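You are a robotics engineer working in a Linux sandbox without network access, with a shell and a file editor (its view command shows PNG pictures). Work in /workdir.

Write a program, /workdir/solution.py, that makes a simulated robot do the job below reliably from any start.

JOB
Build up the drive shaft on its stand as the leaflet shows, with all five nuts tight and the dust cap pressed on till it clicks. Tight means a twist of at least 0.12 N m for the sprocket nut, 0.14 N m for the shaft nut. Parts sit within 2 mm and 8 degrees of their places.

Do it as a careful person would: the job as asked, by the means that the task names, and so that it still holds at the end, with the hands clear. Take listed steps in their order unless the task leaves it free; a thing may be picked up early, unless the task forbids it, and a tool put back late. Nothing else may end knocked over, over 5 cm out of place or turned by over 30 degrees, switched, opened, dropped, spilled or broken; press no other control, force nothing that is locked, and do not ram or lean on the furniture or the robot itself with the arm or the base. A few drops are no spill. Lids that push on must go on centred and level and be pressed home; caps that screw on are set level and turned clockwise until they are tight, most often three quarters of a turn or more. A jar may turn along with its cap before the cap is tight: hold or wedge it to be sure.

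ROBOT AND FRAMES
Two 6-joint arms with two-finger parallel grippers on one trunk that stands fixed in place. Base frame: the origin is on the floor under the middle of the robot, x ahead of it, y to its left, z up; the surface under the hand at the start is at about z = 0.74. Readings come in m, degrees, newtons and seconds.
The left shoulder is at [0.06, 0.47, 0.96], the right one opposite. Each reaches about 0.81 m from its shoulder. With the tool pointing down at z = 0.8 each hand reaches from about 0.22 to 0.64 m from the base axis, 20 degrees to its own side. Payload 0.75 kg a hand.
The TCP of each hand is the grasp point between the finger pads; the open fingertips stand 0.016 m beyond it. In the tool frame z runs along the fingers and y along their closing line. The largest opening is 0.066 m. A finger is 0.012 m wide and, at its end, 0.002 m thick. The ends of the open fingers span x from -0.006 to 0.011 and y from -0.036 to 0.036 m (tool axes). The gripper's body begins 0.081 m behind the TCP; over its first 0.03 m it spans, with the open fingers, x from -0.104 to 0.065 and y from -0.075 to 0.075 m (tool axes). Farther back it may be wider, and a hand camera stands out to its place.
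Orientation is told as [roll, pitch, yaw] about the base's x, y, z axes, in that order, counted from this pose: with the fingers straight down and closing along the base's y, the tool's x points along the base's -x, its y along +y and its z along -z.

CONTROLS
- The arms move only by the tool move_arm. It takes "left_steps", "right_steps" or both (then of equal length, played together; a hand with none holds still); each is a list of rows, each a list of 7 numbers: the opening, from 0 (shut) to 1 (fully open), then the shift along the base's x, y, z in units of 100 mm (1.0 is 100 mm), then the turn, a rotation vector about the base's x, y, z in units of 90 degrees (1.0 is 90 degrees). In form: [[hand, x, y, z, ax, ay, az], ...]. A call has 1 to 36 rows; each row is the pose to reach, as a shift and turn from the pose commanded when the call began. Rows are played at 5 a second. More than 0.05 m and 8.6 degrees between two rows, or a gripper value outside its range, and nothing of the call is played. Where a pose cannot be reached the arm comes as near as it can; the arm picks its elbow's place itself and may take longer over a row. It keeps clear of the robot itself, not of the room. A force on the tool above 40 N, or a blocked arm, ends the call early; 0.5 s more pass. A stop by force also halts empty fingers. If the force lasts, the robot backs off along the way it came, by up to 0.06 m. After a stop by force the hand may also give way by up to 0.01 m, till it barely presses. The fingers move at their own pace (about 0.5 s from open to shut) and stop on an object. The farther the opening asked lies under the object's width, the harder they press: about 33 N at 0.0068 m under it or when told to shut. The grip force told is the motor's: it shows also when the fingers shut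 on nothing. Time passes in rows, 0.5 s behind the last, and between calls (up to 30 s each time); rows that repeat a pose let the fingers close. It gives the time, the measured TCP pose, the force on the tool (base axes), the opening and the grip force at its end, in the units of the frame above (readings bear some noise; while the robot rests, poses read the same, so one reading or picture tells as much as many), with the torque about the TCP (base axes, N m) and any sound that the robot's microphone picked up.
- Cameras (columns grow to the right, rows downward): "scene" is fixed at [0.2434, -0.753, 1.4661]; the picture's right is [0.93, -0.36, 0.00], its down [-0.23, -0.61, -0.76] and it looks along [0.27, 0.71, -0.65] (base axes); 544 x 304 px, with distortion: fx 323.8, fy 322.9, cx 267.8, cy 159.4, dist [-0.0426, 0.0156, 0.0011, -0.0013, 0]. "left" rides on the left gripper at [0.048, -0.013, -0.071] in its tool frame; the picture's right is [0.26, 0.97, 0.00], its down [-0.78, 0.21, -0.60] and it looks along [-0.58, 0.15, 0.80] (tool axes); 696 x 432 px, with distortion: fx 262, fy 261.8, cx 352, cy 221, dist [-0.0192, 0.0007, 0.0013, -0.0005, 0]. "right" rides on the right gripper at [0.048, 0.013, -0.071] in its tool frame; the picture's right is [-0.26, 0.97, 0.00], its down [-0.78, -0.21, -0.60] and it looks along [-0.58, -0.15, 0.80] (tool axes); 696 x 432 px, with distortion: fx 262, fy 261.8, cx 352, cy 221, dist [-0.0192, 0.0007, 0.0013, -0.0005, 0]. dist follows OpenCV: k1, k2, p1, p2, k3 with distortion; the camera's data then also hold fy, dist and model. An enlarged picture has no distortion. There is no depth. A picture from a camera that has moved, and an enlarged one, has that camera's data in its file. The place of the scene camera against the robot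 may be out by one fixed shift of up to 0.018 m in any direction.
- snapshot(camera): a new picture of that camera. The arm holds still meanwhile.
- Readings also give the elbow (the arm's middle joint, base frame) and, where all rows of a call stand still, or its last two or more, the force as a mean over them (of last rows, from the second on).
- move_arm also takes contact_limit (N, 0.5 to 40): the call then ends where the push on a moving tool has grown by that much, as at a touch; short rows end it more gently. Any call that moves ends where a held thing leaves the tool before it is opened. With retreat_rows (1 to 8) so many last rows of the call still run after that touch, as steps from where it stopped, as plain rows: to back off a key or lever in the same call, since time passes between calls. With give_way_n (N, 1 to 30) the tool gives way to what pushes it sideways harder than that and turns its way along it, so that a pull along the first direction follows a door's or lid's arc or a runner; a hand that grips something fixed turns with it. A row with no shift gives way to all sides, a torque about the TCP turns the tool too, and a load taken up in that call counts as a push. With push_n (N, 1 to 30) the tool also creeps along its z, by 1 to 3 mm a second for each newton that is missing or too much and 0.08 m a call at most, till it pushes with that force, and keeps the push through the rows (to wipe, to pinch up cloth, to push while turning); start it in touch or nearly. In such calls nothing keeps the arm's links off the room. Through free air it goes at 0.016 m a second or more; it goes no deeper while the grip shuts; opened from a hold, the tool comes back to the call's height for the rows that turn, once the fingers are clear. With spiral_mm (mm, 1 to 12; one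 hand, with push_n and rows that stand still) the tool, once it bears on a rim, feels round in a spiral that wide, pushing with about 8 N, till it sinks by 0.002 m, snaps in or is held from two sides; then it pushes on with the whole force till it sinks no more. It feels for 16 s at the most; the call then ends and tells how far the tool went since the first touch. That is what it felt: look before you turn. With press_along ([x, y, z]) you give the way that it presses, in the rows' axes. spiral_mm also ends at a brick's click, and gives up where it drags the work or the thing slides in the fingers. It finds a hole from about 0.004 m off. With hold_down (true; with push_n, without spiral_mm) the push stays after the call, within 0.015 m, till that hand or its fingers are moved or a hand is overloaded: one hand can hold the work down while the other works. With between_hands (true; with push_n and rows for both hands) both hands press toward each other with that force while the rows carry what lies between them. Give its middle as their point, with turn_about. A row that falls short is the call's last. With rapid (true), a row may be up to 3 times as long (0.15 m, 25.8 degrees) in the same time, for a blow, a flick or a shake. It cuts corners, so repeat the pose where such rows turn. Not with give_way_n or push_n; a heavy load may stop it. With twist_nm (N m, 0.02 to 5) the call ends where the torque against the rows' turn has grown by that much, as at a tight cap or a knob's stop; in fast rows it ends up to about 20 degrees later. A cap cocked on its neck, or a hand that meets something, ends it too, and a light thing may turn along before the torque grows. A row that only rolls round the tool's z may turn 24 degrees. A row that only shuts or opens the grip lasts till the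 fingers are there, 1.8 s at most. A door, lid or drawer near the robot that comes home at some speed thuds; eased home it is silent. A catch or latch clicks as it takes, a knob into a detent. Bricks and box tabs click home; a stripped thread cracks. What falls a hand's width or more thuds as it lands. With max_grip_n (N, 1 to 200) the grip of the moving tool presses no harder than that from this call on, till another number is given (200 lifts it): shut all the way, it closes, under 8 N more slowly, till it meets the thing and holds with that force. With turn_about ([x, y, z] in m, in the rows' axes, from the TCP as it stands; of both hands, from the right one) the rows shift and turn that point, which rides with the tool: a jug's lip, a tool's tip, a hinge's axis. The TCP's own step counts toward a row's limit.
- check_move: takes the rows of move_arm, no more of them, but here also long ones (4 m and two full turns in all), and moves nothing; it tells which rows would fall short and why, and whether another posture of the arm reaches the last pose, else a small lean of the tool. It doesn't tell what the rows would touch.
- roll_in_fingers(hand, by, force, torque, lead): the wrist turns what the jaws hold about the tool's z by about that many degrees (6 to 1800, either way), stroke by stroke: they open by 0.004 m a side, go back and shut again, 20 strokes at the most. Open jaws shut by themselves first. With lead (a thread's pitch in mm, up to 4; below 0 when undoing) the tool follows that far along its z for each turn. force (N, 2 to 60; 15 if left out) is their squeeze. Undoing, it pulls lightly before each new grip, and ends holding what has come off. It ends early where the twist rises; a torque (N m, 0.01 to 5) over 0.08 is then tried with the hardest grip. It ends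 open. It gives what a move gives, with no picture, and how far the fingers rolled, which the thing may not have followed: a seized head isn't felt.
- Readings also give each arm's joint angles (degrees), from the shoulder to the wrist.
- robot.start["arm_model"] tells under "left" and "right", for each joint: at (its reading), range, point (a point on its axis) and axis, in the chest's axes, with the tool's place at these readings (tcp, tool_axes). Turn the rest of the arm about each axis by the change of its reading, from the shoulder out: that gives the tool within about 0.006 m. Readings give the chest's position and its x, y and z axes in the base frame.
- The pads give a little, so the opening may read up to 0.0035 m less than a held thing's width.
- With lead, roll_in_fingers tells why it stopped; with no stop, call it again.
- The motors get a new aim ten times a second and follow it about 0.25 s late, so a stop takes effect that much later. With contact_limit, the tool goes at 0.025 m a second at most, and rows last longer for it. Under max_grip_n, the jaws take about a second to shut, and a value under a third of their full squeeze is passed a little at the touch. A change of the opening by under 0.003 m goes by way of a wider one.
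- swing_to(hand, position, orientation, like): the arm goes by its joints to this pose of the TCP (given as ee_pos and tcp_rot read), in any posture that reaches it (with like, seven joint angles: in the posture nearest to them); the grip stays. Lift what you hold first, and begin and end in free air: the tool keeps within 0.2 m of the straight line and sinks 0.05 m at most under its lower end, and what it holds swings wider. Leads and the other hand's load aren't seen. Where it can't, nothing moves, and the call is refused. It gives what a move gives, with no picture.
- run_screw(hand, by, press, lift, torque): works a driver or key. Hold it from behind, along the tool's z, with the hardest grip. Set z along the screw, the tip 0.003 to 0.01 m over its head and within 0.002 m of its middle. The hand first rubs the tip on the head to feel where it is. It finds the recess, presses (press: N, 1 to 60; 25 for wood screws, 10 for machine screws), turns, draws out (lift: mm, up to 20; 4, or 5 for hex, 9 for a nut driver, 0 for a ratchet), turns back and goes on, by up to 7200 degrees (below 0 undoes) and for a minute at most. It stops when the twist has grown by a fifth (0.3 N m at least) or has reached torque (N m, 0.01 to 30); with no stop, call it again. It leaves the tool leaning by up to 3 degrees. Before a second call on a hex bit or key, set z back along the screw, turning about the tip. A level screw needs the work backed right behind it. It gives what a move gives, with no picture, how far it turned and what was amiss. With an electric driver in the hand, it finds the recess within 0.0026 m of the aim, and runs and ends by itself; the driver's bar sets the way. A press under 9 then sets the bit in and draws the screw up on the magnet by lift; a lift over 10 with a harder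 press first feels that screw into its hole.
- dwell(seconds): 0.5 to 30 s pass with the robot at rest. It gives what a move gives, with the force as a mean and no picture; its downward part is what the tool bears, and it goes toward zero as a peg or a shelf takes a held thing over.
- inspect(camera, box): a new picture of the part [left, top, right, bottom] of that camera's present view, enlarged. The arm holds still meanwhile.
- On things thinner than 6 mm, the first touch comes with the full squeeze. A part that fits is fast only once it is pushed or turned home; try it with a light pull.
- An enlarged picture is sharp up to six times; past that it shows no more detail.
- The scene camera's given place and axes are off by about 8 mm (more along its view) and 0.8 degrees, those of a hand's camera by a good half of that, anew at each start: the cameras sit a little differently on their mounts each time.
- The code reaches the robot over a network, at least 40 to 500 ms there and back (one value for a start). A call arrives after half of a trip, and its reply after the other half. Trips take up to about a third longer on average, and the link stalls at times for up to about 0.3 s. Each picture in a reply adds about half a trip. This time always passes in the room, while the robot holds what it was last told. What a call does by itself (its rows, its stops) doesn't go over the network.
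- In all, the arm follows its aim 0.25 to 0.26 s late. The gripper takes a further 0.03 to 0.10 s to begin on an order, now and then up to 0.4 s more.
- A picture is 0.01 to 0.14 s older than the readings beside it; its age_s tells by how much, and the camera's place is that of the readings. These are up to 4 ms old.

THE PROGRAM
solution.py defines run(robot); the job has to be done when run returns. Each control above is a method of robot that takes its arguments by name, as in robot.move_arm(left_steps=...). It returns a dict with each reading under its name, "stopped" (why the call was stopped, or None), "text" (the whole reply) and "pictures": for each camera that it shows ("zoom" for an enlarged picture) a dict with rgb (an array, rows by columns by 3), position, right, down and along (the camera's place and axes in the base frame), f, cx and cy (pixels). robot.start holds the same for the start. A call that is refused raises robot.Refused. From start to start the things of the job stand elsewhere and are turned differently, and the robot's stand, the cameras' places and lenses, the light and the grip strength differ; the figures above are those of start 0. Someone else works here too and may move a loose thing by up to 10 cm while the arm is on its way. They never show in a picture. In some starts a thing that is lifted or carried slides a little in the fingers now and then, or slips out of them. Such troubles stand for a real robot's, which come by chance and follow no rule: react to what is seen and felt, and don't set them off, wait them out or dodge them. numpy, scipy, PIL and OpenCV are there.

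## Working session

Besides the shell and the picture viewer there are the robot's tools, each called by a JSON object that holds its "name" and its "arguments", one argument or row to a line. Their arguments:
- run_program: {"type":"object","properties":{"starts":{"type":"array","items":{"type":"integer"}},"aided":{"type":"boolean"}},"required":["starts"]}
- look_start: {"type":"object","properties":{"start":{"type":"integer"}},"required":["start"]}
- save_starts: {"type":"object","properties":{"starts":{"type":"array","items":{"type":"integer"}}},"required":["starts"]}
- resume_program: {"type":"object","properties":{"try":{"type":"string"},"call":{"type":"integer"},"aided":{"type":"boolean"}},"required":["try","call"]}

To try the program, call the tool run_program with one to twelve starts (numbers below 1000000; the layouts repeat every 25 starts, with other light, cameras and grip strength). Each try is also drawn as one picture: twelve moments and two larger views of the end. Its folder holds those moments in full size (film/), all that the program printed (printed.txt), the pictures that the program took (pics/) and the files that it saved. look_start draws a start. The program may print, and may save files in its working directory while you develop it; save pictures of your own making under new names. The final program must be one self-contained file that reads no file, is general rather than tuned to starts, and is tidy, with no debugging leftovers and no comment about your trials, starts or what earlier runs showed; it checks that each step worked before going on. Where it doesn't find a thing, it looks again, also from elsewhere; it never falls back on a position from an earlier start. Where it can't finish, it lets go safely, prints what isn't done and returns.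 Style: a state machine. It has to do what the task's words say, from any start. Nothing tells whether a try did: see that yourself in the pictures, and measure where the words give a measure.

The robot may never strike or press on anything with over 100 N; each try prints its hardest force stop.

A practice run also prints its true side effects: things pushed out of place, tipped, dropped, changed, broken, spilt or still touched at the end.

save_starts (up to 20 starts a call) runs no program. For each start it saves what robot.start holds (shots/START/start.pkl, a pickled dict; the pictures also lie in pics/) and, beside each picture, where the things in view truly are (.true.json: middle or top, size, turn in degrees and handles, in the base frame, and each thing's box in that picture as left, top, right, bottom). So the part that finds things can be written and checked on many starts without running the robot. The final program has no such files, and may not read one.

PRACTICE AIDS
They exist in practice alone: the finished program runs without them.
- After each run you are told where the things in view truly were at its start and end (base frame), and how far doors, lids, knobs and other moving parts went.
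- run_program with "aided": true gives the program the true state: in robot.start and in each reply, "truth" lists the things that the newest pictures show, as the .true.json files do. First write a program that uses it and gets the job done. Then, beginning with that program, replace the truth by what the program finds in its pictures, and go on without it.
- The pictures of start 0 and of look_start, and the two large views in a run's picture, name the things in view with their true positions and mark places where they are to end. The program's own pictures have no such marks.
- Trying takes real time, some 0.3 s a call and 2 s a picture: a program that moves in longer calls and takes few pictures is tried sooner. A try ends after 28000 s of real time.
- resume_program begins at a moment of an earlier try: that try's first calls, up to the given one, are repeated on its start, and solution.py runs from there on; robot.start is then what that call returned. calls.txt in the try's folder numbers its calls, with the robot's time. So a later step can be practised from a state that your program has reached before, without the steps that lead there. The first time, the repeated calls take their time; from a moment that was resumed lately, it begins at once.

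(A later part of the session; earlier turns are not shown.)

```bash
cd /workdir; cat src/g_stand.py src/h_space.py src/i_cell.py
```

```text
# ----------------------------------------------------------------------------
# The stand, which also serves as the gauge on which both arms are calibrated
# ----------------------------------------------------------------------------

TABLE_TOP, MAT_TOP = 0.740, 0.751
PLATE, SHAFT = plate_shape(), shaft_shape()


def plan_view(view, low, high, height, cell):
    """The picture laid flat on a level: its colours, which cells it shows, and the cells' places."""
    x, y = np.meshgrid(np.arange(low[0], high[0], cell), np.arange(low[1], high[1], cell), indexing="ij")
    places = np.dstack([x, y, np.full(x.shape, height)])
    pixels = view.project(places)
    ahead = (places - view.T[:3, 3]) @ view.T[:3, 2] > 0.05
    return view.sample(view.rgb, pixels).astype(np.float32), view.inside(pixels) & ahead, places


def spot_plate(view):
    """Where the picture shows a blue patch of the plate's size."""
    cell = 4 * MM
    colours, shown, places = plan_view(view, (0.25, -0.35), (0.8, 0.4), MAT_TOP + 16 * MM, cell)
    red, green, blue = np.moveaxis(colours, -1, 0)
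    bluish = (shown & (blue > 1.12 * green) & (blue > 1.45 * red)).astype(np.float32)
    inner = cv2.blur(bluish, (round(0.15 / cell), round(0.12 / cell)))
    outer = cv2.blur(bluish, (round(0.21 / cell), round(0.18 / cell)))
    score = cv2.GaussianBlur(1.5 * inner - outer, (0, 0), 2)
    return places[np.unravel_index(score.argmax(), score.shape)] * [1, 1, 0] + MAT_TOP * UP


class Stand:
    """The stand's pose (its foot on the mat), and the hands' poses as sighted against it."""

    def __init__(self, arms):
        self.arms, self.T, self.sightings = arms, None, []

    def point(self, height):
        return self.T[:3, 3] + height * UP

    def sight(self, view, doubt, guess=None):
        """Fits the view to the stand; doubt is how far off the stand may appear. Tells whether it was seen."""
        stand, hand = self.T if guess is None else guess, view.frame.T
        centre = stand[:3, 3] + 0.03 * UP
        results = []
        for spin in (0, -1, 1) if doubt > 10 * MM else (0,):
            frame = Frame(pose(stand[:3, :3], centre), doubt, doubt / 0.25)
            frame.T = nudged(frame.T, np.array([0, 0, 0, 0, 0, spin * doubt / 0.25]))
            bodies = plate, shaft = [Body(shape, frame, pose(None, -0.03 * UP)) for shape in (PLATE, SHAFT)]
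            shaft.matched = False
            fit([view], bodies, np.geomspace(max(doubt, 4 * MM), 2 * MM, 5))
            shaft.matched = True
            fit([view], bodies, np.array([6, 3, 1.5, 0.8, 0.8]) * MM)
            results.append((min(agreement([view], body, bodies, 0.4 * MM)[0] for body in (plate, shaft)), frame))
        score, frame = max(results, key=lambda result: result[0])
        if score > 0.25:
            seen = frame.T @ pose(None, -0.03 * UP)
            self.T = pose(turn_z(heading(seen[:, 0])), [*seen[:2, 3], MAT_TOP]) if self.T is None else self.T
            lever = np.eye(6)
            lever[:3, 3:] = -skew(hand[:3, 3] - frame.T[:3, 3])
            covariance = 2 * lever @ frame.covariance @ lever.T + np.diag([0.4 * MM] * 3 + [0.1 * DEG] * 3) ** 2
            self.sightings.append((view.arm, view.q, inv(seen) @ hand, np.linalg.inv(np.linalg.cholesky(covariance))))
            self.calibrate()
        note("sight", view.arm.hand, score)  # dev
        return score > 0.25

    def calibrate(self):
        """Finds the arms' errors and the stand's place that explain all sightings best."""
        arms = list(self.arms.values())

        def unpack(x):
            models = {arm: ArmModel(arm.hand, x[18 * k:18 * k + 18] * ArmModel.SPREAD) for k, arm in enumerate(arms)}
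            return models, pose(turn_z(x[-1] * 5 * DEG), [*x[-3:-1] * 0.1, MAT_TOP])

        def misses(x):
            models, stand = unpack(x)
            rows = [weight @ difference(stand @ seen, models[arm].hand_at(q))
                    for arm, q, seen, weight in self.sightings]
            return np.concatenate([row / (1 + row @ row / 25) ** 0.25 for row in rows] + [x[:-3], 0.2 * x[-1:]])

        x = np.r_[np.concatenate([arm.model.errors / ArmModel.SPREAD for arm in arms]),
                  self.T[:2, 3] / 0.1, heading(self.T[:, 0]) / (5 * DEG)]
        models, self.T = unpack(least_squares(misses, x, max_nfev=8, ftol=1e-3).x)
        for arm in arms:
            arm.model = models[arm]


# ----------------------------------------------------------------------------
# Keeping clear: points on the robot against boxes and drums in the room
# ----------------------------------------------------------------------------

def box(low, high, T=np.eye(4)):
    """An obstacle: its pose, and its radius and half widths."""
    low, high = np.array(low, float), np.array(high, float)
    return T @ pose(None, (low + high) / 2), np.r_[9.0, (high - low) / 2]


def rod(a, b, radius):
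    return pose(swing(UP, unit(b - a)), (a + b) / 2), np.array([radius] * 3 + [norm(b - a) / 2 + radius / 2])


def obstacles_of(shape, T):
    return [(T @ place, size) for place, size in shape.hulls]


def skin(low, high, step):
    """Points over the faces of a box."""
    grid = np.array(list(itertools.product(*(np.linspace(a, b, math.ceil((b - a) / step) + 1)
                                             for a, b in zip(low, high)))))
    return grid[((grid == low) | (grid == high)).any(1)]


def skin_of(shape):
    """Points on a shape's outer rims."""
    points = []
    for place, (radius, _, _, half) in shape.hulls:
        count = max(6, round(radius / (1.5 * MM)))
        points += [place[:3, 3] + [*at, z] for at in around(radius, count) for z in (-half, half)]
    return np.array(points)


RAIL = np.array([[-32, -78, -118], [27, 78, -78]]) * MM
CAMERA = np.array([[25, -32, -108], [66, 32, -82]]) * MM
MOTOR = np.array([[-44, -26, -240], [27, 26, -110]]) * MM
BRACKET = np.array([[-112, -26, -152], [-40, 26, -106]]) * MM


def hand_skin():
    bracket = skin(*BRACKET, 13 * MM)
    bracket = bracket[bracket[:, 2] == BRACKET[1, 2]] - np.outer(
        bracket[bracket[:, 2] == BRACKET[1, 2], 0] - BRACKET[0, 0], [0, 0, 0.33])
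    return np.vstack([skin(*RAIL, 20 * MM), skin(*CAMERA, 16 * MM), skin(*MOTOR, 27 * MM),
                      bracket, bracket - [0, 0, 0.02], bracket[bracket[:, 0] < -0.09] - [0, 0, 0.045]])


def finger_skin():
    points = []
    for back in (0, 3, 6, 10, 15, 21, 28, 36, 45, 55, 66, 78):
        wide = min(back, 66)
        across = np.linspace(-5 - 0.365 * wide, 5 + 0.19 * back, 4 if back < 40 else 5)
        points += [[x, y, -back] for x in across for y in (0.1 * back, 1.6 + 0.44 * back)]
    return np.array(points) * MM


HAND_SKIN, FINGER_SKIN = hand_skin(), finger_skin()


def fingers_skin(gap):
    one = FINGER_SKIN + [0, gap / 2, 0]
    return np.vstack([one, one * [1, -1, 1]])


def forearm_skin(hand, q):
    _, (_, _, elbow, wrist, _, _), _ = chain(hand, q)
    across = swing(UP, unit(wrist - elbow))
    ring = np.array([[*at, 0] for at in around(0.035, 6)]) @ across.T
    return (np.linspace(wrist, elbow, 9)[:, None] + ring).reshape(-1, 3)


def arm_obstacles(arm, q=None):
    q = arm.q if q is None else q
    T, (_, base, elbow, wrist, _, _) = arm.model.hand_at(q), chain(arm.hand, q + arm.model.zeros)[1]
    wide = arm.gap / 2
    return [rod(base, elbow, 0.05), rod(elbow, wrist, 0.04), *(box(*part, T) for part in (RAIL, CAMERA, MOTOR, BRACKET)),
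            box([-0.03, -wide - 0.036, -0.08], [0.02, wide + 0.036, -0.035], T),
            box([-0.018, -wide - 0.017, -0.035], [0.012, wide + 0.017, 0], T)]


class Space:
    def __init__(self, obstacles):
        self.back = np.array([inv(T) for T, _ in obstacles])
        self.size = np.array([size for _, size in obstacles])

    def distances(self, points, which=slice(None)):
        back, size = self.back[which], self.size[which, None]
        local = np.abs(points @ back[:, :3, :3].transpose(0, 2, 1) + back[:, None, :3, 3])
        flat = np.maximum(np.hypot(local[..., 0], local[..., 1]) - size[..., 0],
                          (local[..., :2] - size[..., 1:3]).max(-1))
        tall = local[..., 2] - size[..., 3]
        return np.where((flat > 0) & (tall > 0), np.hypot(flat, tall), np.maximum(flat, tall))

    def clearance(self, points, enough=0.05):
        """The least distance from these points to an obstacle, told up to enough."""
        middle = (points.min(0) + points.max(0)) / 2
        near = self.distances(middle[None])[:, 0] < norm(points.max(0) - middle) + enough
        return min(float(self.distances(points, near).min()), enough) if near.any() else enough

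    def room(self, arm, q, gap, load=None, enough=0.05):
        """The clearance of the arm at q: that of the fingers with their load, and that of the rest."""
        T = arm.model.hand_at(q)
        tips = fingers_skin(gap) if load is None else np.vstack([fingers_skin(gap), load])
        rest = min(self.clearance(carry(T, HAND_SKIN), enough),
                   self.clearance(forearm_skin(arm.hand, q + arm.model.zeros), enough))
        return self.clearance(carry(T, tips), enough), rest


def find_way(space, arm, goal, load=None, margin=0.025):
    """Joint angles to pass through on the way to goal, with the arm clear all along; None if none are found."""
    def room(q):
        return min(space.room(arm, q, arm.gap, load, margin))

    ends = [(arm.model.hand_at(q), room(q)) for q in (arm.q, goal)]

    def clear(a, b):
        size = difference(arm.model.hand_at(b), arm.model.hand_at(a))
        count = math.ceil(max(norm(size[:3]) + 0.2 * norm(size[3:]), 0.4 * np.abs(b - a).max()) / 0.018) + 1
        for share in sorted((np.arange(count) + 1) / count, key=lambda share: abs(share - 0.5)):
            q = a + share * (b - a)
            place = arm.model.hand_at(q)[:3, 3]
            if room(q) < min(margin, *(min(0.7 * had, had - 1e-3) + 0.15 * norm(place - T[:3, 3]) for T, had in ends)):
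                return False
        return True

    def exits(T):
        inward = unit((shoulder(arm.hand) - T[:3, 3]) * [1, 1, 0])
        ways = [UP, unit(UP + inward), -T[:3, 2], unit(0.3 * UP - T[:3, 2] * [1, 1, 0])]
        return [arm.model.easy_joints(shifted(T, length * way)) for length in (0.06, 0.13, 0.21) for way in ways]

    lofty = [np.array([q[0], lift * DEG, 105 * DEG, *q[3:]]) for q in (arm.q, goal) for lift in (-15, 10)]
    stops = [arm.q, goal] + [q for q in exits(ends[0][0]) + exits(ends[1][0]) + lofty if q is not None]
    lengths = np.abs((np.array(stops)[:, None] - stops) * [1.5, 1.5, 1.2, 0.6, 0.6, 0.5]).max(2) + 0.12
    checked = set()
    while True:
        before = dijkstra(lengths, indices=1, return_predecessors=True)[1]
        if before[0] < 0:
            return None
        way = [0]
        while way[-1] != 1:
            way.append(before[way[-1]])
        for a, b in zip(way, way[1:]):
            if (a, b) not in checked and not clear(stops[a], stops[b]):
                lengths[a, b] = lengths[b, a] = np.inf
                break
            checked.add((a, b))
        else:
            return [stops[k] for k in way[1:]]


# ----------------------------------------------------------------------------
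# What is known of the workplace, and moving about in it
# ----------------------------------------------------------------------------

class Kind:
    """A sort of part. Fingers take it across width, with their ends above floor or by one of the lifts higher (mm).

    period is the turn after which it is the same (None if round), alike the one after which it
    looks much the same; reversible says that either end may be up.
    """

    def __init__(self, name, shape, hue, width, floor, lifts=(0, 2), period=None, alike=None, reversible=False):
        self.name, self.shape, self.hue, self.reversible = name, shape, hue, reversible
        self.width, self.floor, self.lifts = width * MM, floor * MM, np.array(lifts) * MM
        self.period, self.alike = period and period * DEG, period and (alike or period) * DEG
        self.skin = skin_of(shape)
        self.height, self.radius = self.skin[:, 2].max(), np.hypot(*self.skin[:, :2].T).max()
        self.middle = pose(None, self.height / 2 * UP)
        self.hexagonal, self.tall = period == 60, self.height > 1.3 * self.radius

    def width_at(self, azimuth):
        """Its width between fingers that close across this direction."""
        if not self.hexagonal:
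            return self.width
        return self.width * math.cos(wrap(azimuth, self.period)) / math.cos(30 * DEG)


BEARING = Kind("ball bearing", bearing_shape(), "red", 40, 0, reversible=True)
SHORT_SPACER = Kind("short spacer", ring_shape(12.5, 12, 8.8, 0.5, 0.8), "grey", 25, 0, reversible=True)
LONG_SPACER = Kind("long spacer", ring_shape(12.5, 22, 8.8, 0.5, 0.8), "purple", 25, 5, (0, 5), reversible=True)
DISC_HUB = Kind("red disc hub", hub_shape(37, 31, 3, 13.5, 1.2), "red", 28, 7.5, period=180, alike=90)
DISC = Kind("brake disc", disc_shape(), "grey", 46, 3, period=90, alike=30)
CLAMP = Kind("clamp plate", clamp_shape(), "gold", 25.2, 2.5)
SPROCKET_HUB = Kind("blue sprocket hub", hub_shape(47, 38, 4, 21, 1), "blue", 28, 7.5, period=180, alike=90)
SPROCKET = Kind("chain sprocket", sprocket_shape(), "grey", 46, 3, period=90, alike=45)
SPROCKET_NUT = Kind("sprocket nut", nut_shape(17, 24.8, 4.32, 5.0), "gold", 17, 10, (0, 3, 6), period=60)
WASHER = Kind("shaft washer", ring_shape(17, 3, 6.4, 0.4, 0), "grey", 34, -4, (0,), reversible=True)
SHAFT_NUT = Kind("shaft nut", nut_shape(19.05, 9.5, 6.33), "grey", 19, 0, period=60, reversible=True)
CAP = Kind("dust cap", cap_shape(), "grey", 28, 6, (0, 4))

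# The leaflet's steps: the part, the height at which it ends (mm) and, for a sprocket nut, the direction of its stud
LEAFLET = [(BEARING, 28), (SHORT_SPACER, 40), (DISC_HUB, 52), (DISC, 59), (CLAMP, 74), (LONG_SPACER, 86),
           (BEARING, 108), (SHORT_SPACER, 120), (SPROCKET_HUB, 132), (SPROCKET, 139),
           *((SPROCKET_NUT, 142, stud) for stud in (0, 180, 90, 270)), (WASHER, 154), (SHAFT_NUT, 157), (CAP, 158.3)]

BOARD = np.array([[-0.21, -0.36, -0.011], [0.13, 0.36, 0.0]])
TABLE_EDGE, LEAFLET_FOOT = -0.248, 0.183
STICK, STICKS = stick_shape(), [pose(None, [-0.16, y, 0]) for y in (-0.181, -0.159)]
OUTLOOKS = [(0.30, 0.10, 1.0, -20, 0), (0.30, 0.16, 1.03, -30, 5), (0.28, 0.04, 1.0, -5, 0)]
GAUGING = [(-65, 30, 0.21, 0, 0), (-80, 15, 0.32, -10, 20), (-50, 45, 0.28, -60, 0),
           (-25, 30, 0.33, 60, 15), (-5, 20, 0.21, -10, 15)]


class Part:
    def __init__(self, kind, T):
        self.kind, self.T, self.mounted = kind, T, False
        self.shunned, self.vetted = [], False

    @property
    def centre(self):
        return carry(self.T, self.kind.height / 2 * UP)

    @property
    def lying(self):
        return bool(abs(self.T[2, 2]) < 0.4)

    def overlaps(self, other):
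        radii = sorted([self.kind.radius, other.kind.radius])
        return norm(self.centre - other.centre) < max(0.75 * sum(radii), radii[1])


class Cell:
    def __init__(self, robot):
        self.robot = robot
        self.arms = {hand: Arm(robot, hand) for hand in SIDES}
        self.stand = Stand(self.arms)
        self.board, self.parts, self.doubted = None, [], []

    def other(self, arm):
        return next(other for other in self.arms.values() if other is not arm)

    def missing(self):
        """The kinds of the parts whose places are not known."""
        kinds = [step[0] for step in LEAFLET]
        for part in self.parts:
            kinds.remove(part.kind)
        return kinds

    def mounted(self, kind):
        return next((part for part in self.parts if part.kind is kind and part.mounted), None)

    def fixtures(self):
        stand, board = self.stand.T, self.board
        leaflet = board @ pose(turn_y(15 * DEG), [LEAFLET_FOOT, 0, TABLE_TOP - MAT_TOP])
        return [box([-1, -2, 0], [2, 2, TABLE_TOP]), box([-1, -1, 0], [0.19, 1, 0.84]), box(*BOARD, board),
                box([0, -0.33, 0], [0.2, 0.28, 0.35], leaflet), box([-1, 0.66, -1], [1, 1, 1], board),
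                *(rod(shoulder(hand) - 0.2 * UP, shoulder(hand), 0.09) for hand in SIDES),
                *(obstacles_of(STICK, board @ T)[0] for T in STICKS),
                *obstacles_of(PLATE, stand), *obstacles_of(SHAFT, stand)]

    def at_rest(self, without=None):
        return [part for part in self.parts
                if part is not without and not any(arm.held is part for arm in self.arms.values())]

    def space(self, arm=None, without=None):
        """The obstacles: the fixtures, the parts but one, and the arm that is not this one."""
        obstacles = self.fixtures() + (arm_obstacles(self.other(arm)) if arm else [])
        return Space(obstacles + [each for part in self.at_rest(without) for each in obstacles_of(part.kind.shape, part.T)])

    def scenery(self, without=None):
        """The stand and the parts at rest as bodies that only hide others."""
        rest = Frame(np.eye(4))
        bodies = [Body(shape, rest, self.stand.T, False, 0.7 * MM) for shape in (PLATE, SHAFT)]
        return bodies + [Body(part.kind.shape, rest, part.T, False, 0.7 * MM) for part in self.at_rest(without)]

    def travel(self, arm, T, gap=None):
        goal = arm.joints_for(T)
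        load = carry(arm.hold, arm.held.kind.skin) if arm.held else None
        self.park(self.other(arm))
        way = find_way(self.space(arm), arm, goal, load)
        if way is None:
            raise Trouble(f"no clear way for the {arm.hand} arm")
        if gap is not None:
            arm.opening = min(gap / FULL_OPENING, 1.0)
        arm.follow(arm.sweep(way))

    def parked(self, arm):
        return norm(arm.T[:3, 3] - own_side(arm, *PARKING)[:3, 3]) < 0.04

    def park(self, arm):
        if not self.parked(arm):
            way = find_way(self.space(arm), arm, arm.joints_for(own_side(arm, *PARKING)))
            if way is None:
                raise Trouble(f"the {arm.hand} arm cannot draw back")
            arm.follow(arm.sweep(way))


PARKING = (0.29, 0.47, 1.05, 0, 0)


def own_side(arm, x, y, z, azimuth, lean):
    """A pose given for the left hand (angles in degrees), mirrored for the right one."""
    side = SIDES[arm.hand]
    return hand_pose([x, y * side, z], azimuth * side * DEG, lean * DEG)


def gauging_pose(arm, stand, azimuth, dip, distance, roll, raised):
    side = SIDES[arm.hand]
    return viewing_pose(arm, stand.point(0.07), azimuth * side * DEG, dip * DEG, distance, roll * side * DEG, raised * DEG)


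def ready_arm(arm):
    """Takes an arm to its parking place and measures how its camera sits, against one background or another."""
    for azimuth, lean in ((0, 0), (-40, 0), (-20, 25), (0, 0)):
        arm.follow(arm.sweep([arm.joints_for(own_side(arm, *PARKING[:3], azimuth, lean))]))
        if arm.measure_mount():
            return
    raise Trouble(f"the {arm.hand} camera does not make out the fingers")


def gauge_arm(cell, arm):
    """Finds the stand with one arm's camera and measures that arm's errors on it."""
    stand = cell.stand
    for outlook in OUTLOOKS:
        arm.follow(arm.sweep([arm.joints_for(own_side(arm, *outlook))]))
        view = arm.look()
        if stand.sight(view, 25 * MM, pose(None, spot_plate(view))):
            break
    else:
        raise Trouble(f"the {arm.hand} camera does not find the stand")
    cell.board, count = stand.T, 0
    for azimuth, *rest in GAUGING + [(azimuth + 7, *rest) for azimuth, *rest in GAUGING]:
        if count < len(GAUGING):
            cell.travel(arm, gauging_pose(arm, stand, azimuth, *rest))
            count += stand.sight(arm.look(stand.point(0.07), 0.125), 20 * MM if count < 2 else 8 * MM)
    cell.board = stand.T
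    cell.park(arm)
    if count < len(GAUGING) - 1:
        raise Trouble(f"the {arm.hand} camera sees too little of the stand")
```

```bash
cd /workdir; cat src/j_plan.py src/l_survey.py
```

```text
# ----------------------------------------------------------------------------
# Choosing how to take a part and how to put it in its place
# ----------------------------------------------------------------------------

SHAFT_TIP, STUD_TOP, STUD_CIRCLE = 175.1 * MM, 153 * MM, 38 * MM
THREADS = {SPROCKET_NUT: 1.25 * MM, SHAFT_NUT: 1.75 * MM}
TURNS, FIRST_TURN = 6.0, 40 * DEG
APPROACH, HOVER = 35 * MM, 20 * MM
DETOUR = 2.0
NO_PLAN = (math.inf, None, None, None)
OVER = pose(turn([math.pi, 0, 0]))


@functools.lru_cache(maxsize=20000)
def grip_pose(floor, azimuth, lean):
    """The hand's pose in a part's frame: the pads lie along the part's wall and end just above floor."""
    sine = math.sin(lean)
    T = hand_pose([0, 0, 0], azimuth, lean) @ pose(None, [-2.2 * MM * sine, 0, 3 * MM * sine ** 8])
    return shifted(T, (floor + 1.3 * MM + 5 * MM * abs(sine) - T[2, 3]) * UP)


def drawn_back(T, by=APPROACH):
    """The hand raised within the plane between its fingers."""
    return shifted(T, by * unit(UP - T[:3, 1] * T[2, 1]))


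def withdrawn(T, by=APPROACH):
    return shifted(T, by * unit(UP - 2 * T[:3, 2]))


def turned_over(kind, T):
    return T @ shifted(OVER, kind.height * UP)


def strain(q):
    """How awkward a posture is: a stretched elbow, a straight wrist or joints near their stops."""
    return (max(0, 58 * DEG - q[2]) / (20 * DEG)) ** 2 + (max(0, 35 * DEG - q[4]) / (15 * DEG)) ** 2 \
        + (max(0, q[1] - 63 * DEG) / (5 * DEG)) ** 2 + (q[3] / (135 * DEG)) ** 4 + (q[5] / (155 * DEG)) ** 4


def strain_along(arm, poses):
    """The worst strain over poses that the arm passes in one go; infinite if it cannot."""
    joints = []
    for T in poses:
        joints.append(arm.model.easy_joints(T))
        if joints[-1] is None or np.abs(joints[-1] - joints[max(len(joints) - 2, 0)]).max() > 50 * DEG:
            return math.inf
    return max(strain(q) for q in joints)


def crowding(space, arm, T, gaps):
    """A cost for how near the hand at T comes to things; infinite if it comes too near."""
    tips = space.clearance(carry(T, np.vstack([fingers_skin(gap) for gap in gaps])), 4 * MM)
    q = arm.model.joints_for(T) if tips > 0.7 * MM else None
    rest = 0 if q is None else space.room(arm, q, gaps[0], enough=20 * MM)[1]
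    if rest < 4 * MM:
        return math.inf
    return 0.6 * (1 - rest / (20 * MM)) + 1.5 * max(0, 1 - rest / (9 * MM)) + 2 * max(0, 1 - tips / (1.25 * MM))


def cheapest(options, cost_of, patience):
    """The best of the options (bound, item), whose true cost is bound + cost_of(item), as (cost, item)."""
    best = (math.inf, None)
    for bound, item in sorted(options, key=lambda option: option[0])[:patience]:
        if bound >= best[0]:
            break
        best = min(best, (bound + cost_of(item), item), key=lambda option: option[0])
    return best


class Take:
    """One way to take a part: the hand goes to approach in the part's frame, and then holds it with grip.

    The two differ where the part is thought of upside down, or where the closing fingers swing it round.
    """

    def __init__(self, arm, part, frame, grip, width, spare):
        self.arm, self.part, self.approach, self.grip, self.width = arm, part, frame @ grip, grip, width
        self.gaps = (width + 2 * spare, width + 5 * MM)
        self.lean = math.atan2(-grip[2, 0], -grip[2, 2])

    @property
    def hand(self):
        return self.part.T @ self.approach

    def crowding(self, space):
        cost = 0.0
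        for by in (0, 8 * MM, 20 * MM, APPROACH):
            if cost < math.inf:
                cost = max(cost, crowding(space, self.arm, drawn_back(self.hand, by), self.gaps))
        return cost


def takes(cell, part, leans, skews=(0,)):
    """The ways to take a part that the arms can reach, with these leans against its axis: (cost, take)."""
    kind, found = part.kind, []
    ends = [T for T in (part.T, turned_over(kind, part.T))[:1 + kind.reversible] if T[2, 2] > -0.4] or [part.T]
    for end, skew in itertools.product(ends, np.array(skews) * DEG):
        T = turned_about(end, part.centre, skew * UP)
        for azimuth, lean in itertools.product(np.arange(0, 360, 10) * DEG, np.array(leans) * DEG):
            hand = T @ grip_pose(kind.floor, azimuth, lean)
            for arm in cell.arms.values() if hand[2, 2] < -0.55 and abs(hand[2, 1]) < 0.65 else ():
                cost = strain_along(arm, [hand, drawn_back(hand)])
                if cost < math.inf:
                    width = (kind.width_at(azimuth) + 10 * MM * math.sin(abs(skew))) / math.cos(skew)
                    cost += 2 * hand[2, 1] ** 2 + math.sin(lean) ** 6 + 1.5 * (hand[2, 0] > 0) + 6 * (width / kind.width - 1)
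                    cost += 2 * sum(norm(difference(hand, other)[3:]) < 16 * DEG for other in part.shunned)
                    found += [(cost + lift / (4 * MM) + (spare < 5 * MM),
                               Take(arm, part, inv(part.T) @ T, grip_pose(kind.floor + lift, azimuth, lean), width, spare))
                              for lift in kind.lifts for spare in (5.5 * MM, 3 * MM)]
    return found


class Seat:
    """Where a step of the leaflet puts its part, and the best ways to get it there.

    T is the part's pose when it is let go, final the height at which it ends, entry that of the tip it goes over.
    """

    def __init__(self, cell, kind, height, stud=None):
        self.kind, self.final, self.entry = kind, MAT_TOP + height * MM, MAT_TOP + SHAFT_TIP
        self.T = shifted(cell.stand.T, height * MM * UP)
        hub = cell.mounted({DISC: DISC_HUB, SPROCKET: SPROCKET_HUB, SPROCKET_NUT: SPROCKET_HUB}.get(kind))
        if hub:
            self.T = self.T @ pose(turn_z(wrap(heading(hub.T[:, 0]) - heading(self.T[:, 0]), math.pi)))
        if stud is not None:
            self.T, self.entry = self.T @ pose(None, STUD_CIRCLE * along(stud * DEG)), MAT_TOP + STUD_TOP
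        self.T = shifted(self.T, TURNS * THREADS.get(kind, 0) * UP)
        self.rise = self.entry - self.T[2, 3]
        self.twist = FIRST_TURN * (kind in THREADS)
        self.drops = np.array([0] if kind in THREADS or kind is CAP else [0, 1.5, 3, 4.5, 8, 13, 20, 28]) * MM
        self.keyed = bool(kind.period) and not kind.hexagonal
        self.space, self.known = cell.space(), {}

    def best(self, arm, grip):
        """The cost of mounting with this grip, the part's pose, and how far above it the part is let go."""
        azimuth = heading(grip[:, 1]) - math.pi / 2
        period = self.kind.period if self.keyed else 10 * DEG
        offset = wrap(azimuth, period) if self.keyed else 0.0
        key = (arm.hand, round(offset / DEG), *(grip[2] * [100, 100, 100, 2000]).round())
            facings = offset + np.arange(-math.pi, math.pi - 0.01, period)
            self.known[key] = min(((*self.judge(arm, self.T @ pose(turn_z(facing - azimuth)) @ grip), facing)
                                   for facing in facings), key=lambda option: option[0])
        cost, drop, facing = self.known[key]
        return cost, self.T @ pose(turn_z(facing - azimuth)), drop

    def judge(self, arm, hand):
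        ends = [turned_about(hand, self.T[:3, 3], -angle * UP) for angle in np.unique(np.linspace(0, self.twist, 4))]
        way = [shifted(hand, share * (self.rise + HOVER) * UP) for share in (1, 0.67, 0.33)]
        cost = strain_along(arm, way + ends + [withdrawn(ends[-1], 0.6 * APPROACH)]) + 4 * (hand[2, 0] > 0)
        gaps = (self.kind.width + 8 * MM, self.kind.width)
        for drop in self.drops if cost < math.inf else ():
            near = max(crowding(self.space, arm, shifted(T, drop * UP), gaps) for T in ends)
            if near < math.inf and drop < 0.4 * self.rise:
                return cost + near + drop / (10 * MM), drop
        return math.inf, 0.0


def direct_plan(cell, part, seat):
    """The best way to take a part from where it is straight to its seat: (cost, take)."""
    space = cell.space()
    options = [(cost + seat.best(take.arm, take.grip)[0], take) for cost, take in takes(cell, part, range(-50, 51, 5))]
    return cheapest(options, lambda take: take.crowding(space), 400)


def usable_takes(cell, part, space, count=6):
    """Ways to take a part at all: the best few of each arm that differ in their lean, as (cost, take)."""
    upright = part.T[2, 2] > 0.4 or part.kind.reversible and not part.lying
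    leans = range(-75, 76, 5) if upright else range(-180, 180, 5)
    options, chosen = takes(cell, part, leans, (0, -14, 14, -28, 28) if part.lying else (0,)), []
    for arm in cell.arms.values():
        mine = [option for option in options if option[1].arm is arm]
        for _ in range(count):
            cost, take = cheapest(mine, lambda take: take.crowding(space), 1500)
            if take is None:
                break
            chosen.append((cost, take))
            mine = [option for option in mine if abs(option[1].lean - take.lean) > 12 * DEG]
    return sorted(chosen, key=lambda option: option[0])


def free_spots(cell, part, giver, seat):
    """Places on the mat with room for the part, handy for the giving arm and one that reaches the seat."""
    things = [each for each in cell.parts if each is not part and not each.mounted]
    taker = min(SIDES, key=lambda hand: norm(seat.T[:3, 3] - shoulder(hand)))
    spots, chosen, radius = [], [], part.kind.radius
    for x, y in itertools.product(np.arange(-0.2, 0.06, 0.01), np.arange(-0.32, 0.33, 0.01)):
        spot, beside = carry(cell.board, [x, y, 0]), np.abs(carry(inv(cell.stand.T) @ cell.board, [x, y, 0]))
        room = min([max(beside[0] - 0.06, beside[1] - 0.075)]
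                   + [norm((each.centre - spot)[:2]) - each.kind.radius for each in things]) - radius
        if room > 0.012 and board_edge(x, y)[0] < -0.008 - 0.7 * radius:
            reach = [norm((spot - shoulder(hand))[:2]) for hand in (giver.hand, taker)]
            spots.append((sum((abs(each - 0.54) / 0.07) ** 2 for each in reach) + max(0, 0.05 - room) / 0.012, spot))
    for cost, spot in sorted(spots, key=lambda each: each[0]):
        if len(chosen) < 10 and all(norm(spot - other) > 0.035 for _, other in chosen):
            chosen.append((0.25 * cost, spot))
    return chosen


def set_downs(kind, grip, lying):
    """How a part held with this grip can be put down at the origin: cost, its pose when let go, its pose at rest."""
    def grounded(R):
        return pose(R, -R @ kind.middle[:3, 3] * [1, 1, 0] - (kind.skin @ R[2]).min() * UP)

    hinge = unit(grip[:3, 1] * [1, 1, 0])
    rests = [turn(side * math.pi / 2 * hinge) for side in (-1, 1)] if lying else [np.eye(3)]
    tilts = (0, 10, -10, 16, -16) if kind.tall else (0, 10, -10, 20, -20, 28, -28)
    return [((tilt / 13) ** 2, grounded(turn(tilt * DEG * hinge) @ R), grounded(R)) for R in rests for tilt in tilts]


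def stagings(space, take, spot, lying):
    """The best way to put the part down at a spot with this take: (cost, (pose when let go, pose at rest))."""
    options = []
    for cost, loose, rest in set_downs(take.part.kind, take.grip, lying):
        for spin in np.arange(0, 360, 15) * DEG if (loose @ take.grip)[2, 2] < -0.55 else ():
            place = pose(turn_z(spin), spot)
            hand = place @ loose @ take.grip
            options.append((cost + strain_along(take.arm, [hand, drawn_back(hand)]), (place @ loose, place @ rest)))
    for _ in range(3):
        cost, poses = cheapest(options, lambda poses: crowding(space, take.arm, poses[0] @ take.grip, take.gaps), 60)
        if poses is None:
            return
        yield cost, poses
        options = [each for each in options if norm(difference(each[1][1], poses[1])[3:]) > 25 * DEG]


def staged_plan(cell, part, seat, may_lie=True):
    """A way to put a part down on the mat so that it can go on from there: (cost, take, let go, at rest)."""
    usable, was, beside = usable_takes(cell, part, cell.space()), part.T, cell.space(without=part)
    spots = {arm: free_spots(cell, part, arm, seat) for arm in cell.arms.values()}
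    best = NO_PLAN
    for lying in (False, True)[:1 + (may_lie and part.kind.tall and was[2, 2] < 0.4)]:
        options = [(cost + more + effort, take, poses) for cost, take in usable for more, spot in spots[take.arm]
                   for effort, poses in stagings(beside, take, spot, lying)]
        tried = []
        for cost, take, (loose, rest) in sorted(options, key=lambda option: option[0]):
            if cost + DETOUR + 1.5 > best[0] or len(tried) >= (5 if best[1] else 24):
                break
            if all(norm(difference(rest, T) * np.r_[[1.0] * 3, [0.03 * (lying or bool(part.kind.period))] * 3]) > 0.01
                   for T in tried):
                tried.append(rest)
                part.T = rest
                onward = direct_plan(cell, part, seat)[0]
                if lying and onward > 6:
                    onward = min(onward, staged_plan(cell, part, seat, False)[0])
                part.T = was
                best = min(best, (cost + DETOUR + onward, take, loose, rest), key=lambda plan: plan[0])
        if best[0] < 9:
            break
    return best


def moving_aside(cell, part):
    """A plan that puts a part which is needed later on a handy place."""
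    return staged_plan(cell, part, Seat(cell, *next(step for step in LEAFLET if step[0] is part.kind)))


def shadowed(cell, part):
    """Whether the finished shaft would keep the hands from a loose part."""
    stack = [each for kind, height, *stud in LEAFLET if not stud
             for each in obstacles_of(kind.shape, shifted(cell.stand.T, height * MM * UP))]
    return norm(part.centre - cell.stand.point(0)) < 0.22 and not any(
        cost < 4 for cost, _ in usable_takes(cell, part, Space(cell.fixtures() + stack), 1))


def plan_step(cell, seat):
    """What to take next: (cost, take, and the part's poses on the mat if it is to be put down there).

    That is mostly the seat's own part; it is another one if that is in the way, or would soon be out of reach.
    """
    loose = [part for part in cell.parts if not part.mounted]
    parts = [part for part in loose if part.kind is seat.kind]
    for part in loose if seat.kind.radius > 30 * MM else ():
        if part not in parts and not part.vetted:
            part.vetted = not shadowed(cell, part)
            plan = NO_PLAN if part.vetted else moving_aside(cell, part)
            if plan[1]:
                return plan
    best = (*min((direct_plan(cell, part, seat) for part in parts), key=lambda plan: plan[0]), None, None)
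    for part in parts:
        if best[0] > DETOUR + 2.5 and best[2] is None:
            best = min(best, staged_plan(cell, part, seat), key=lambda plan: plan[0])
    for part, other in itertools.product(parts, loose):
        if best[1] is None and other is not part and norm(other.centre - part.centre) < 0.16 \
                and usable_takes(cell, part, cell.space(without=other), 1):
            best = moving_aside(cell, other)
    return best


class Strokes:
    """How a hand turns a nut: its pose where a stroke begins, the stroke's span, and the least height it may go to."""

    def __init__(self, arm, kind, axis, azimuth, lean, span, lowest):
        self.arm, self.kind, self.axis, self.span, self.lowest = arm, kind, axis, span, lowest
        self.azimuth, self.lean = azimuth, lean

    def hand(self, turned, height):
        """The hand's pose so far into a stroke, on a nut at this height."""
        nut = pose(None, [*self.axis[:2], max(height, self.lowest)])
        return nut @ grip_pose(self.kind.floor, self.azimuth - turned, self.lean)


def plan_strokes(cell, nut, final):
    """The easiest strokes that take a nut down to its final height."""
    kind, space, best = nut.kind, cell.space(without=nut), (math.inf, None)
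    gaps, step = (kind.width + 12 * MM, kind.width), 5 * DEG
    lifts = np.array([0, 3, 6, 8, 10] if kind.tall else [0, 2]) * MM
    for arm, lean, lift in itertools.product(cell.arms.values(), np.array([20, 25, 30, 35, 39, 42, 45, 50]) * DEG, lifts):
        if lift / (4 * MM) > best[0]:
            continue
        first = heading(nut.centre - shoulder(arm.hand)) + 90 * DEG
        whole, costs = Strokes(arm, kind, nut.centre, first, lean, math.pi, final + lift), []
        for turned in np.arange(37) * step:
            low, high = whole.hand(turned, final), whole.hand(turned, nut.T[2, 3])
            cost = strain_along(arm, [low, high])
            costs.append(cost + crowding(space, arm, low, gaps) if cost < math.inf else cost)
        for span, extra in ((120 * DEG, 0.0), (60 * DEG, 1.5)):
            count = round(span / step) + 1
            for k in range(len(costs) - count + 1):
                cost = max(costs[k:k + count]) + extra + lift / (4 * MM) + (lean / (45 * DEG)) ** 4
                if cost < best[0]:
                    best = (cost, Strokes(arm, kind, nut.centre, first - k * step, lean, span, final + lift))
    return best


# ----------------------------------------------------------------------------
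# Looking over the table
# ----------------------------------------------------------------------------

SURVEY_RADIUS = 0.11


def table_spots(cell, middle=None, radius=None):
    """Points over the table where a part may lie, all or those near a middle."""
    ahead, aside = (0.17, 0.41) if middle is None else (0.25, 0.52)
    grid = np.array(list(itertools.product(np.arange(-0.24, ahead, 0.025), np.arange(-0.5, 0.51, 0.025), [0.005])))
    grid = grid[(np.abs(grid[:, 1]) < aside) & ((grid[:, 0] < 0.17) | (np.abs(grid[:, 1]) > 0.3))]
    spots = carry(cell.board, grid)
    local = np.abs(carry(inv(cell.stand.T), spots))
    spots = spots[(local[:, 0] > 0.07) | (local[:, 1] > 0.085)]
    return spots if middle is None else spots[np.linalg.norm((spots - middle)[:, :2], axis=1) < radius]


def lookouts(cell, spots, twist):
    """Poses from which a hand's camera can look at the spots: arm, pose, target and the spots shown."""
    space, scenery, targets, found = cell.space(), cell.scenery(), [], []
    for spot in sorted(spots, key=lambda spot: norm(spot - spots.mean(0))):
        if all(norm(spot - target) > 0.09 for target in targets):
            targets.append(spot)
    for arm, target, dip, swung in itertools.product(cell.arms.values(), targets, (55, 72), (-25, 25)):
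        azimuth = heading(target - shoulder(arm.hand)) + swung * DEG + twist
        T = viewing_pose(arm, target, azimuth, dip * DEG, 0.33, 0, 22 * DEG)
        q = arm.model.easy_joints(T)
        if q is not None and min(space.room(arm, q, FULL_OPENING)) > 0.035:
            wide, box = arm.window(T, target, SURVEY_RADIUS)
            pixels, eye = wide.project(spots), wide.T[:3, 3]
            border = 0.025 * wide.scale_at(target)
            shown = ((pixels > box[:2] + border) & (pixels < box[2:] - border)).all(1)
            for shift in 0.015 * np.array([[1, 0, 0], [-0.5, 0.87, 0], [-0.5, -0.87, 0]]):
                shown[shown] = in_sight(spots[shown] + shift, eye, scenery + arm.fingers(wide.frame, gap=FULL_OPENING))
            found.append((arm, T, target, shown))
    return found


def survey(cell, spots, twist=0.0):
    """Pictures that show each of the spots twice, as far as that can be done."""
    options, need, chosen, views = lookouts(cell, spots, twist), np.full(len(spots), 1.0), [], []
    while options and len(chosen) < 14:
        best = max(range(len(options)), key=lambda k: need[options[k][3]].sum())
        if len(chosen) > 1 and need[options[best][3]].sum() < 3.5:
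            break
        chosen.append(options.pop(best))
        need[chosen[-1][3]] = np.where(need[chosen[-1][3]] == 1, 0.3, 0)
    for arm in sorted(cell.arms.values(), key=cell.parked):
        mine = [option for option in chosen if option[0] is arm]
        while mine:
            nearest = min(range(len(mine)), key=lambda k: np.abs(arm.joints_for(mine[k][1]) - arm.q).max())
            _, T, target, _ = mine.pop(nearest)
            cell.travel(arm, T, FULL_OPENING)
            views.append(arm.look(target, SURVEY_RADIUS))
    return views
```

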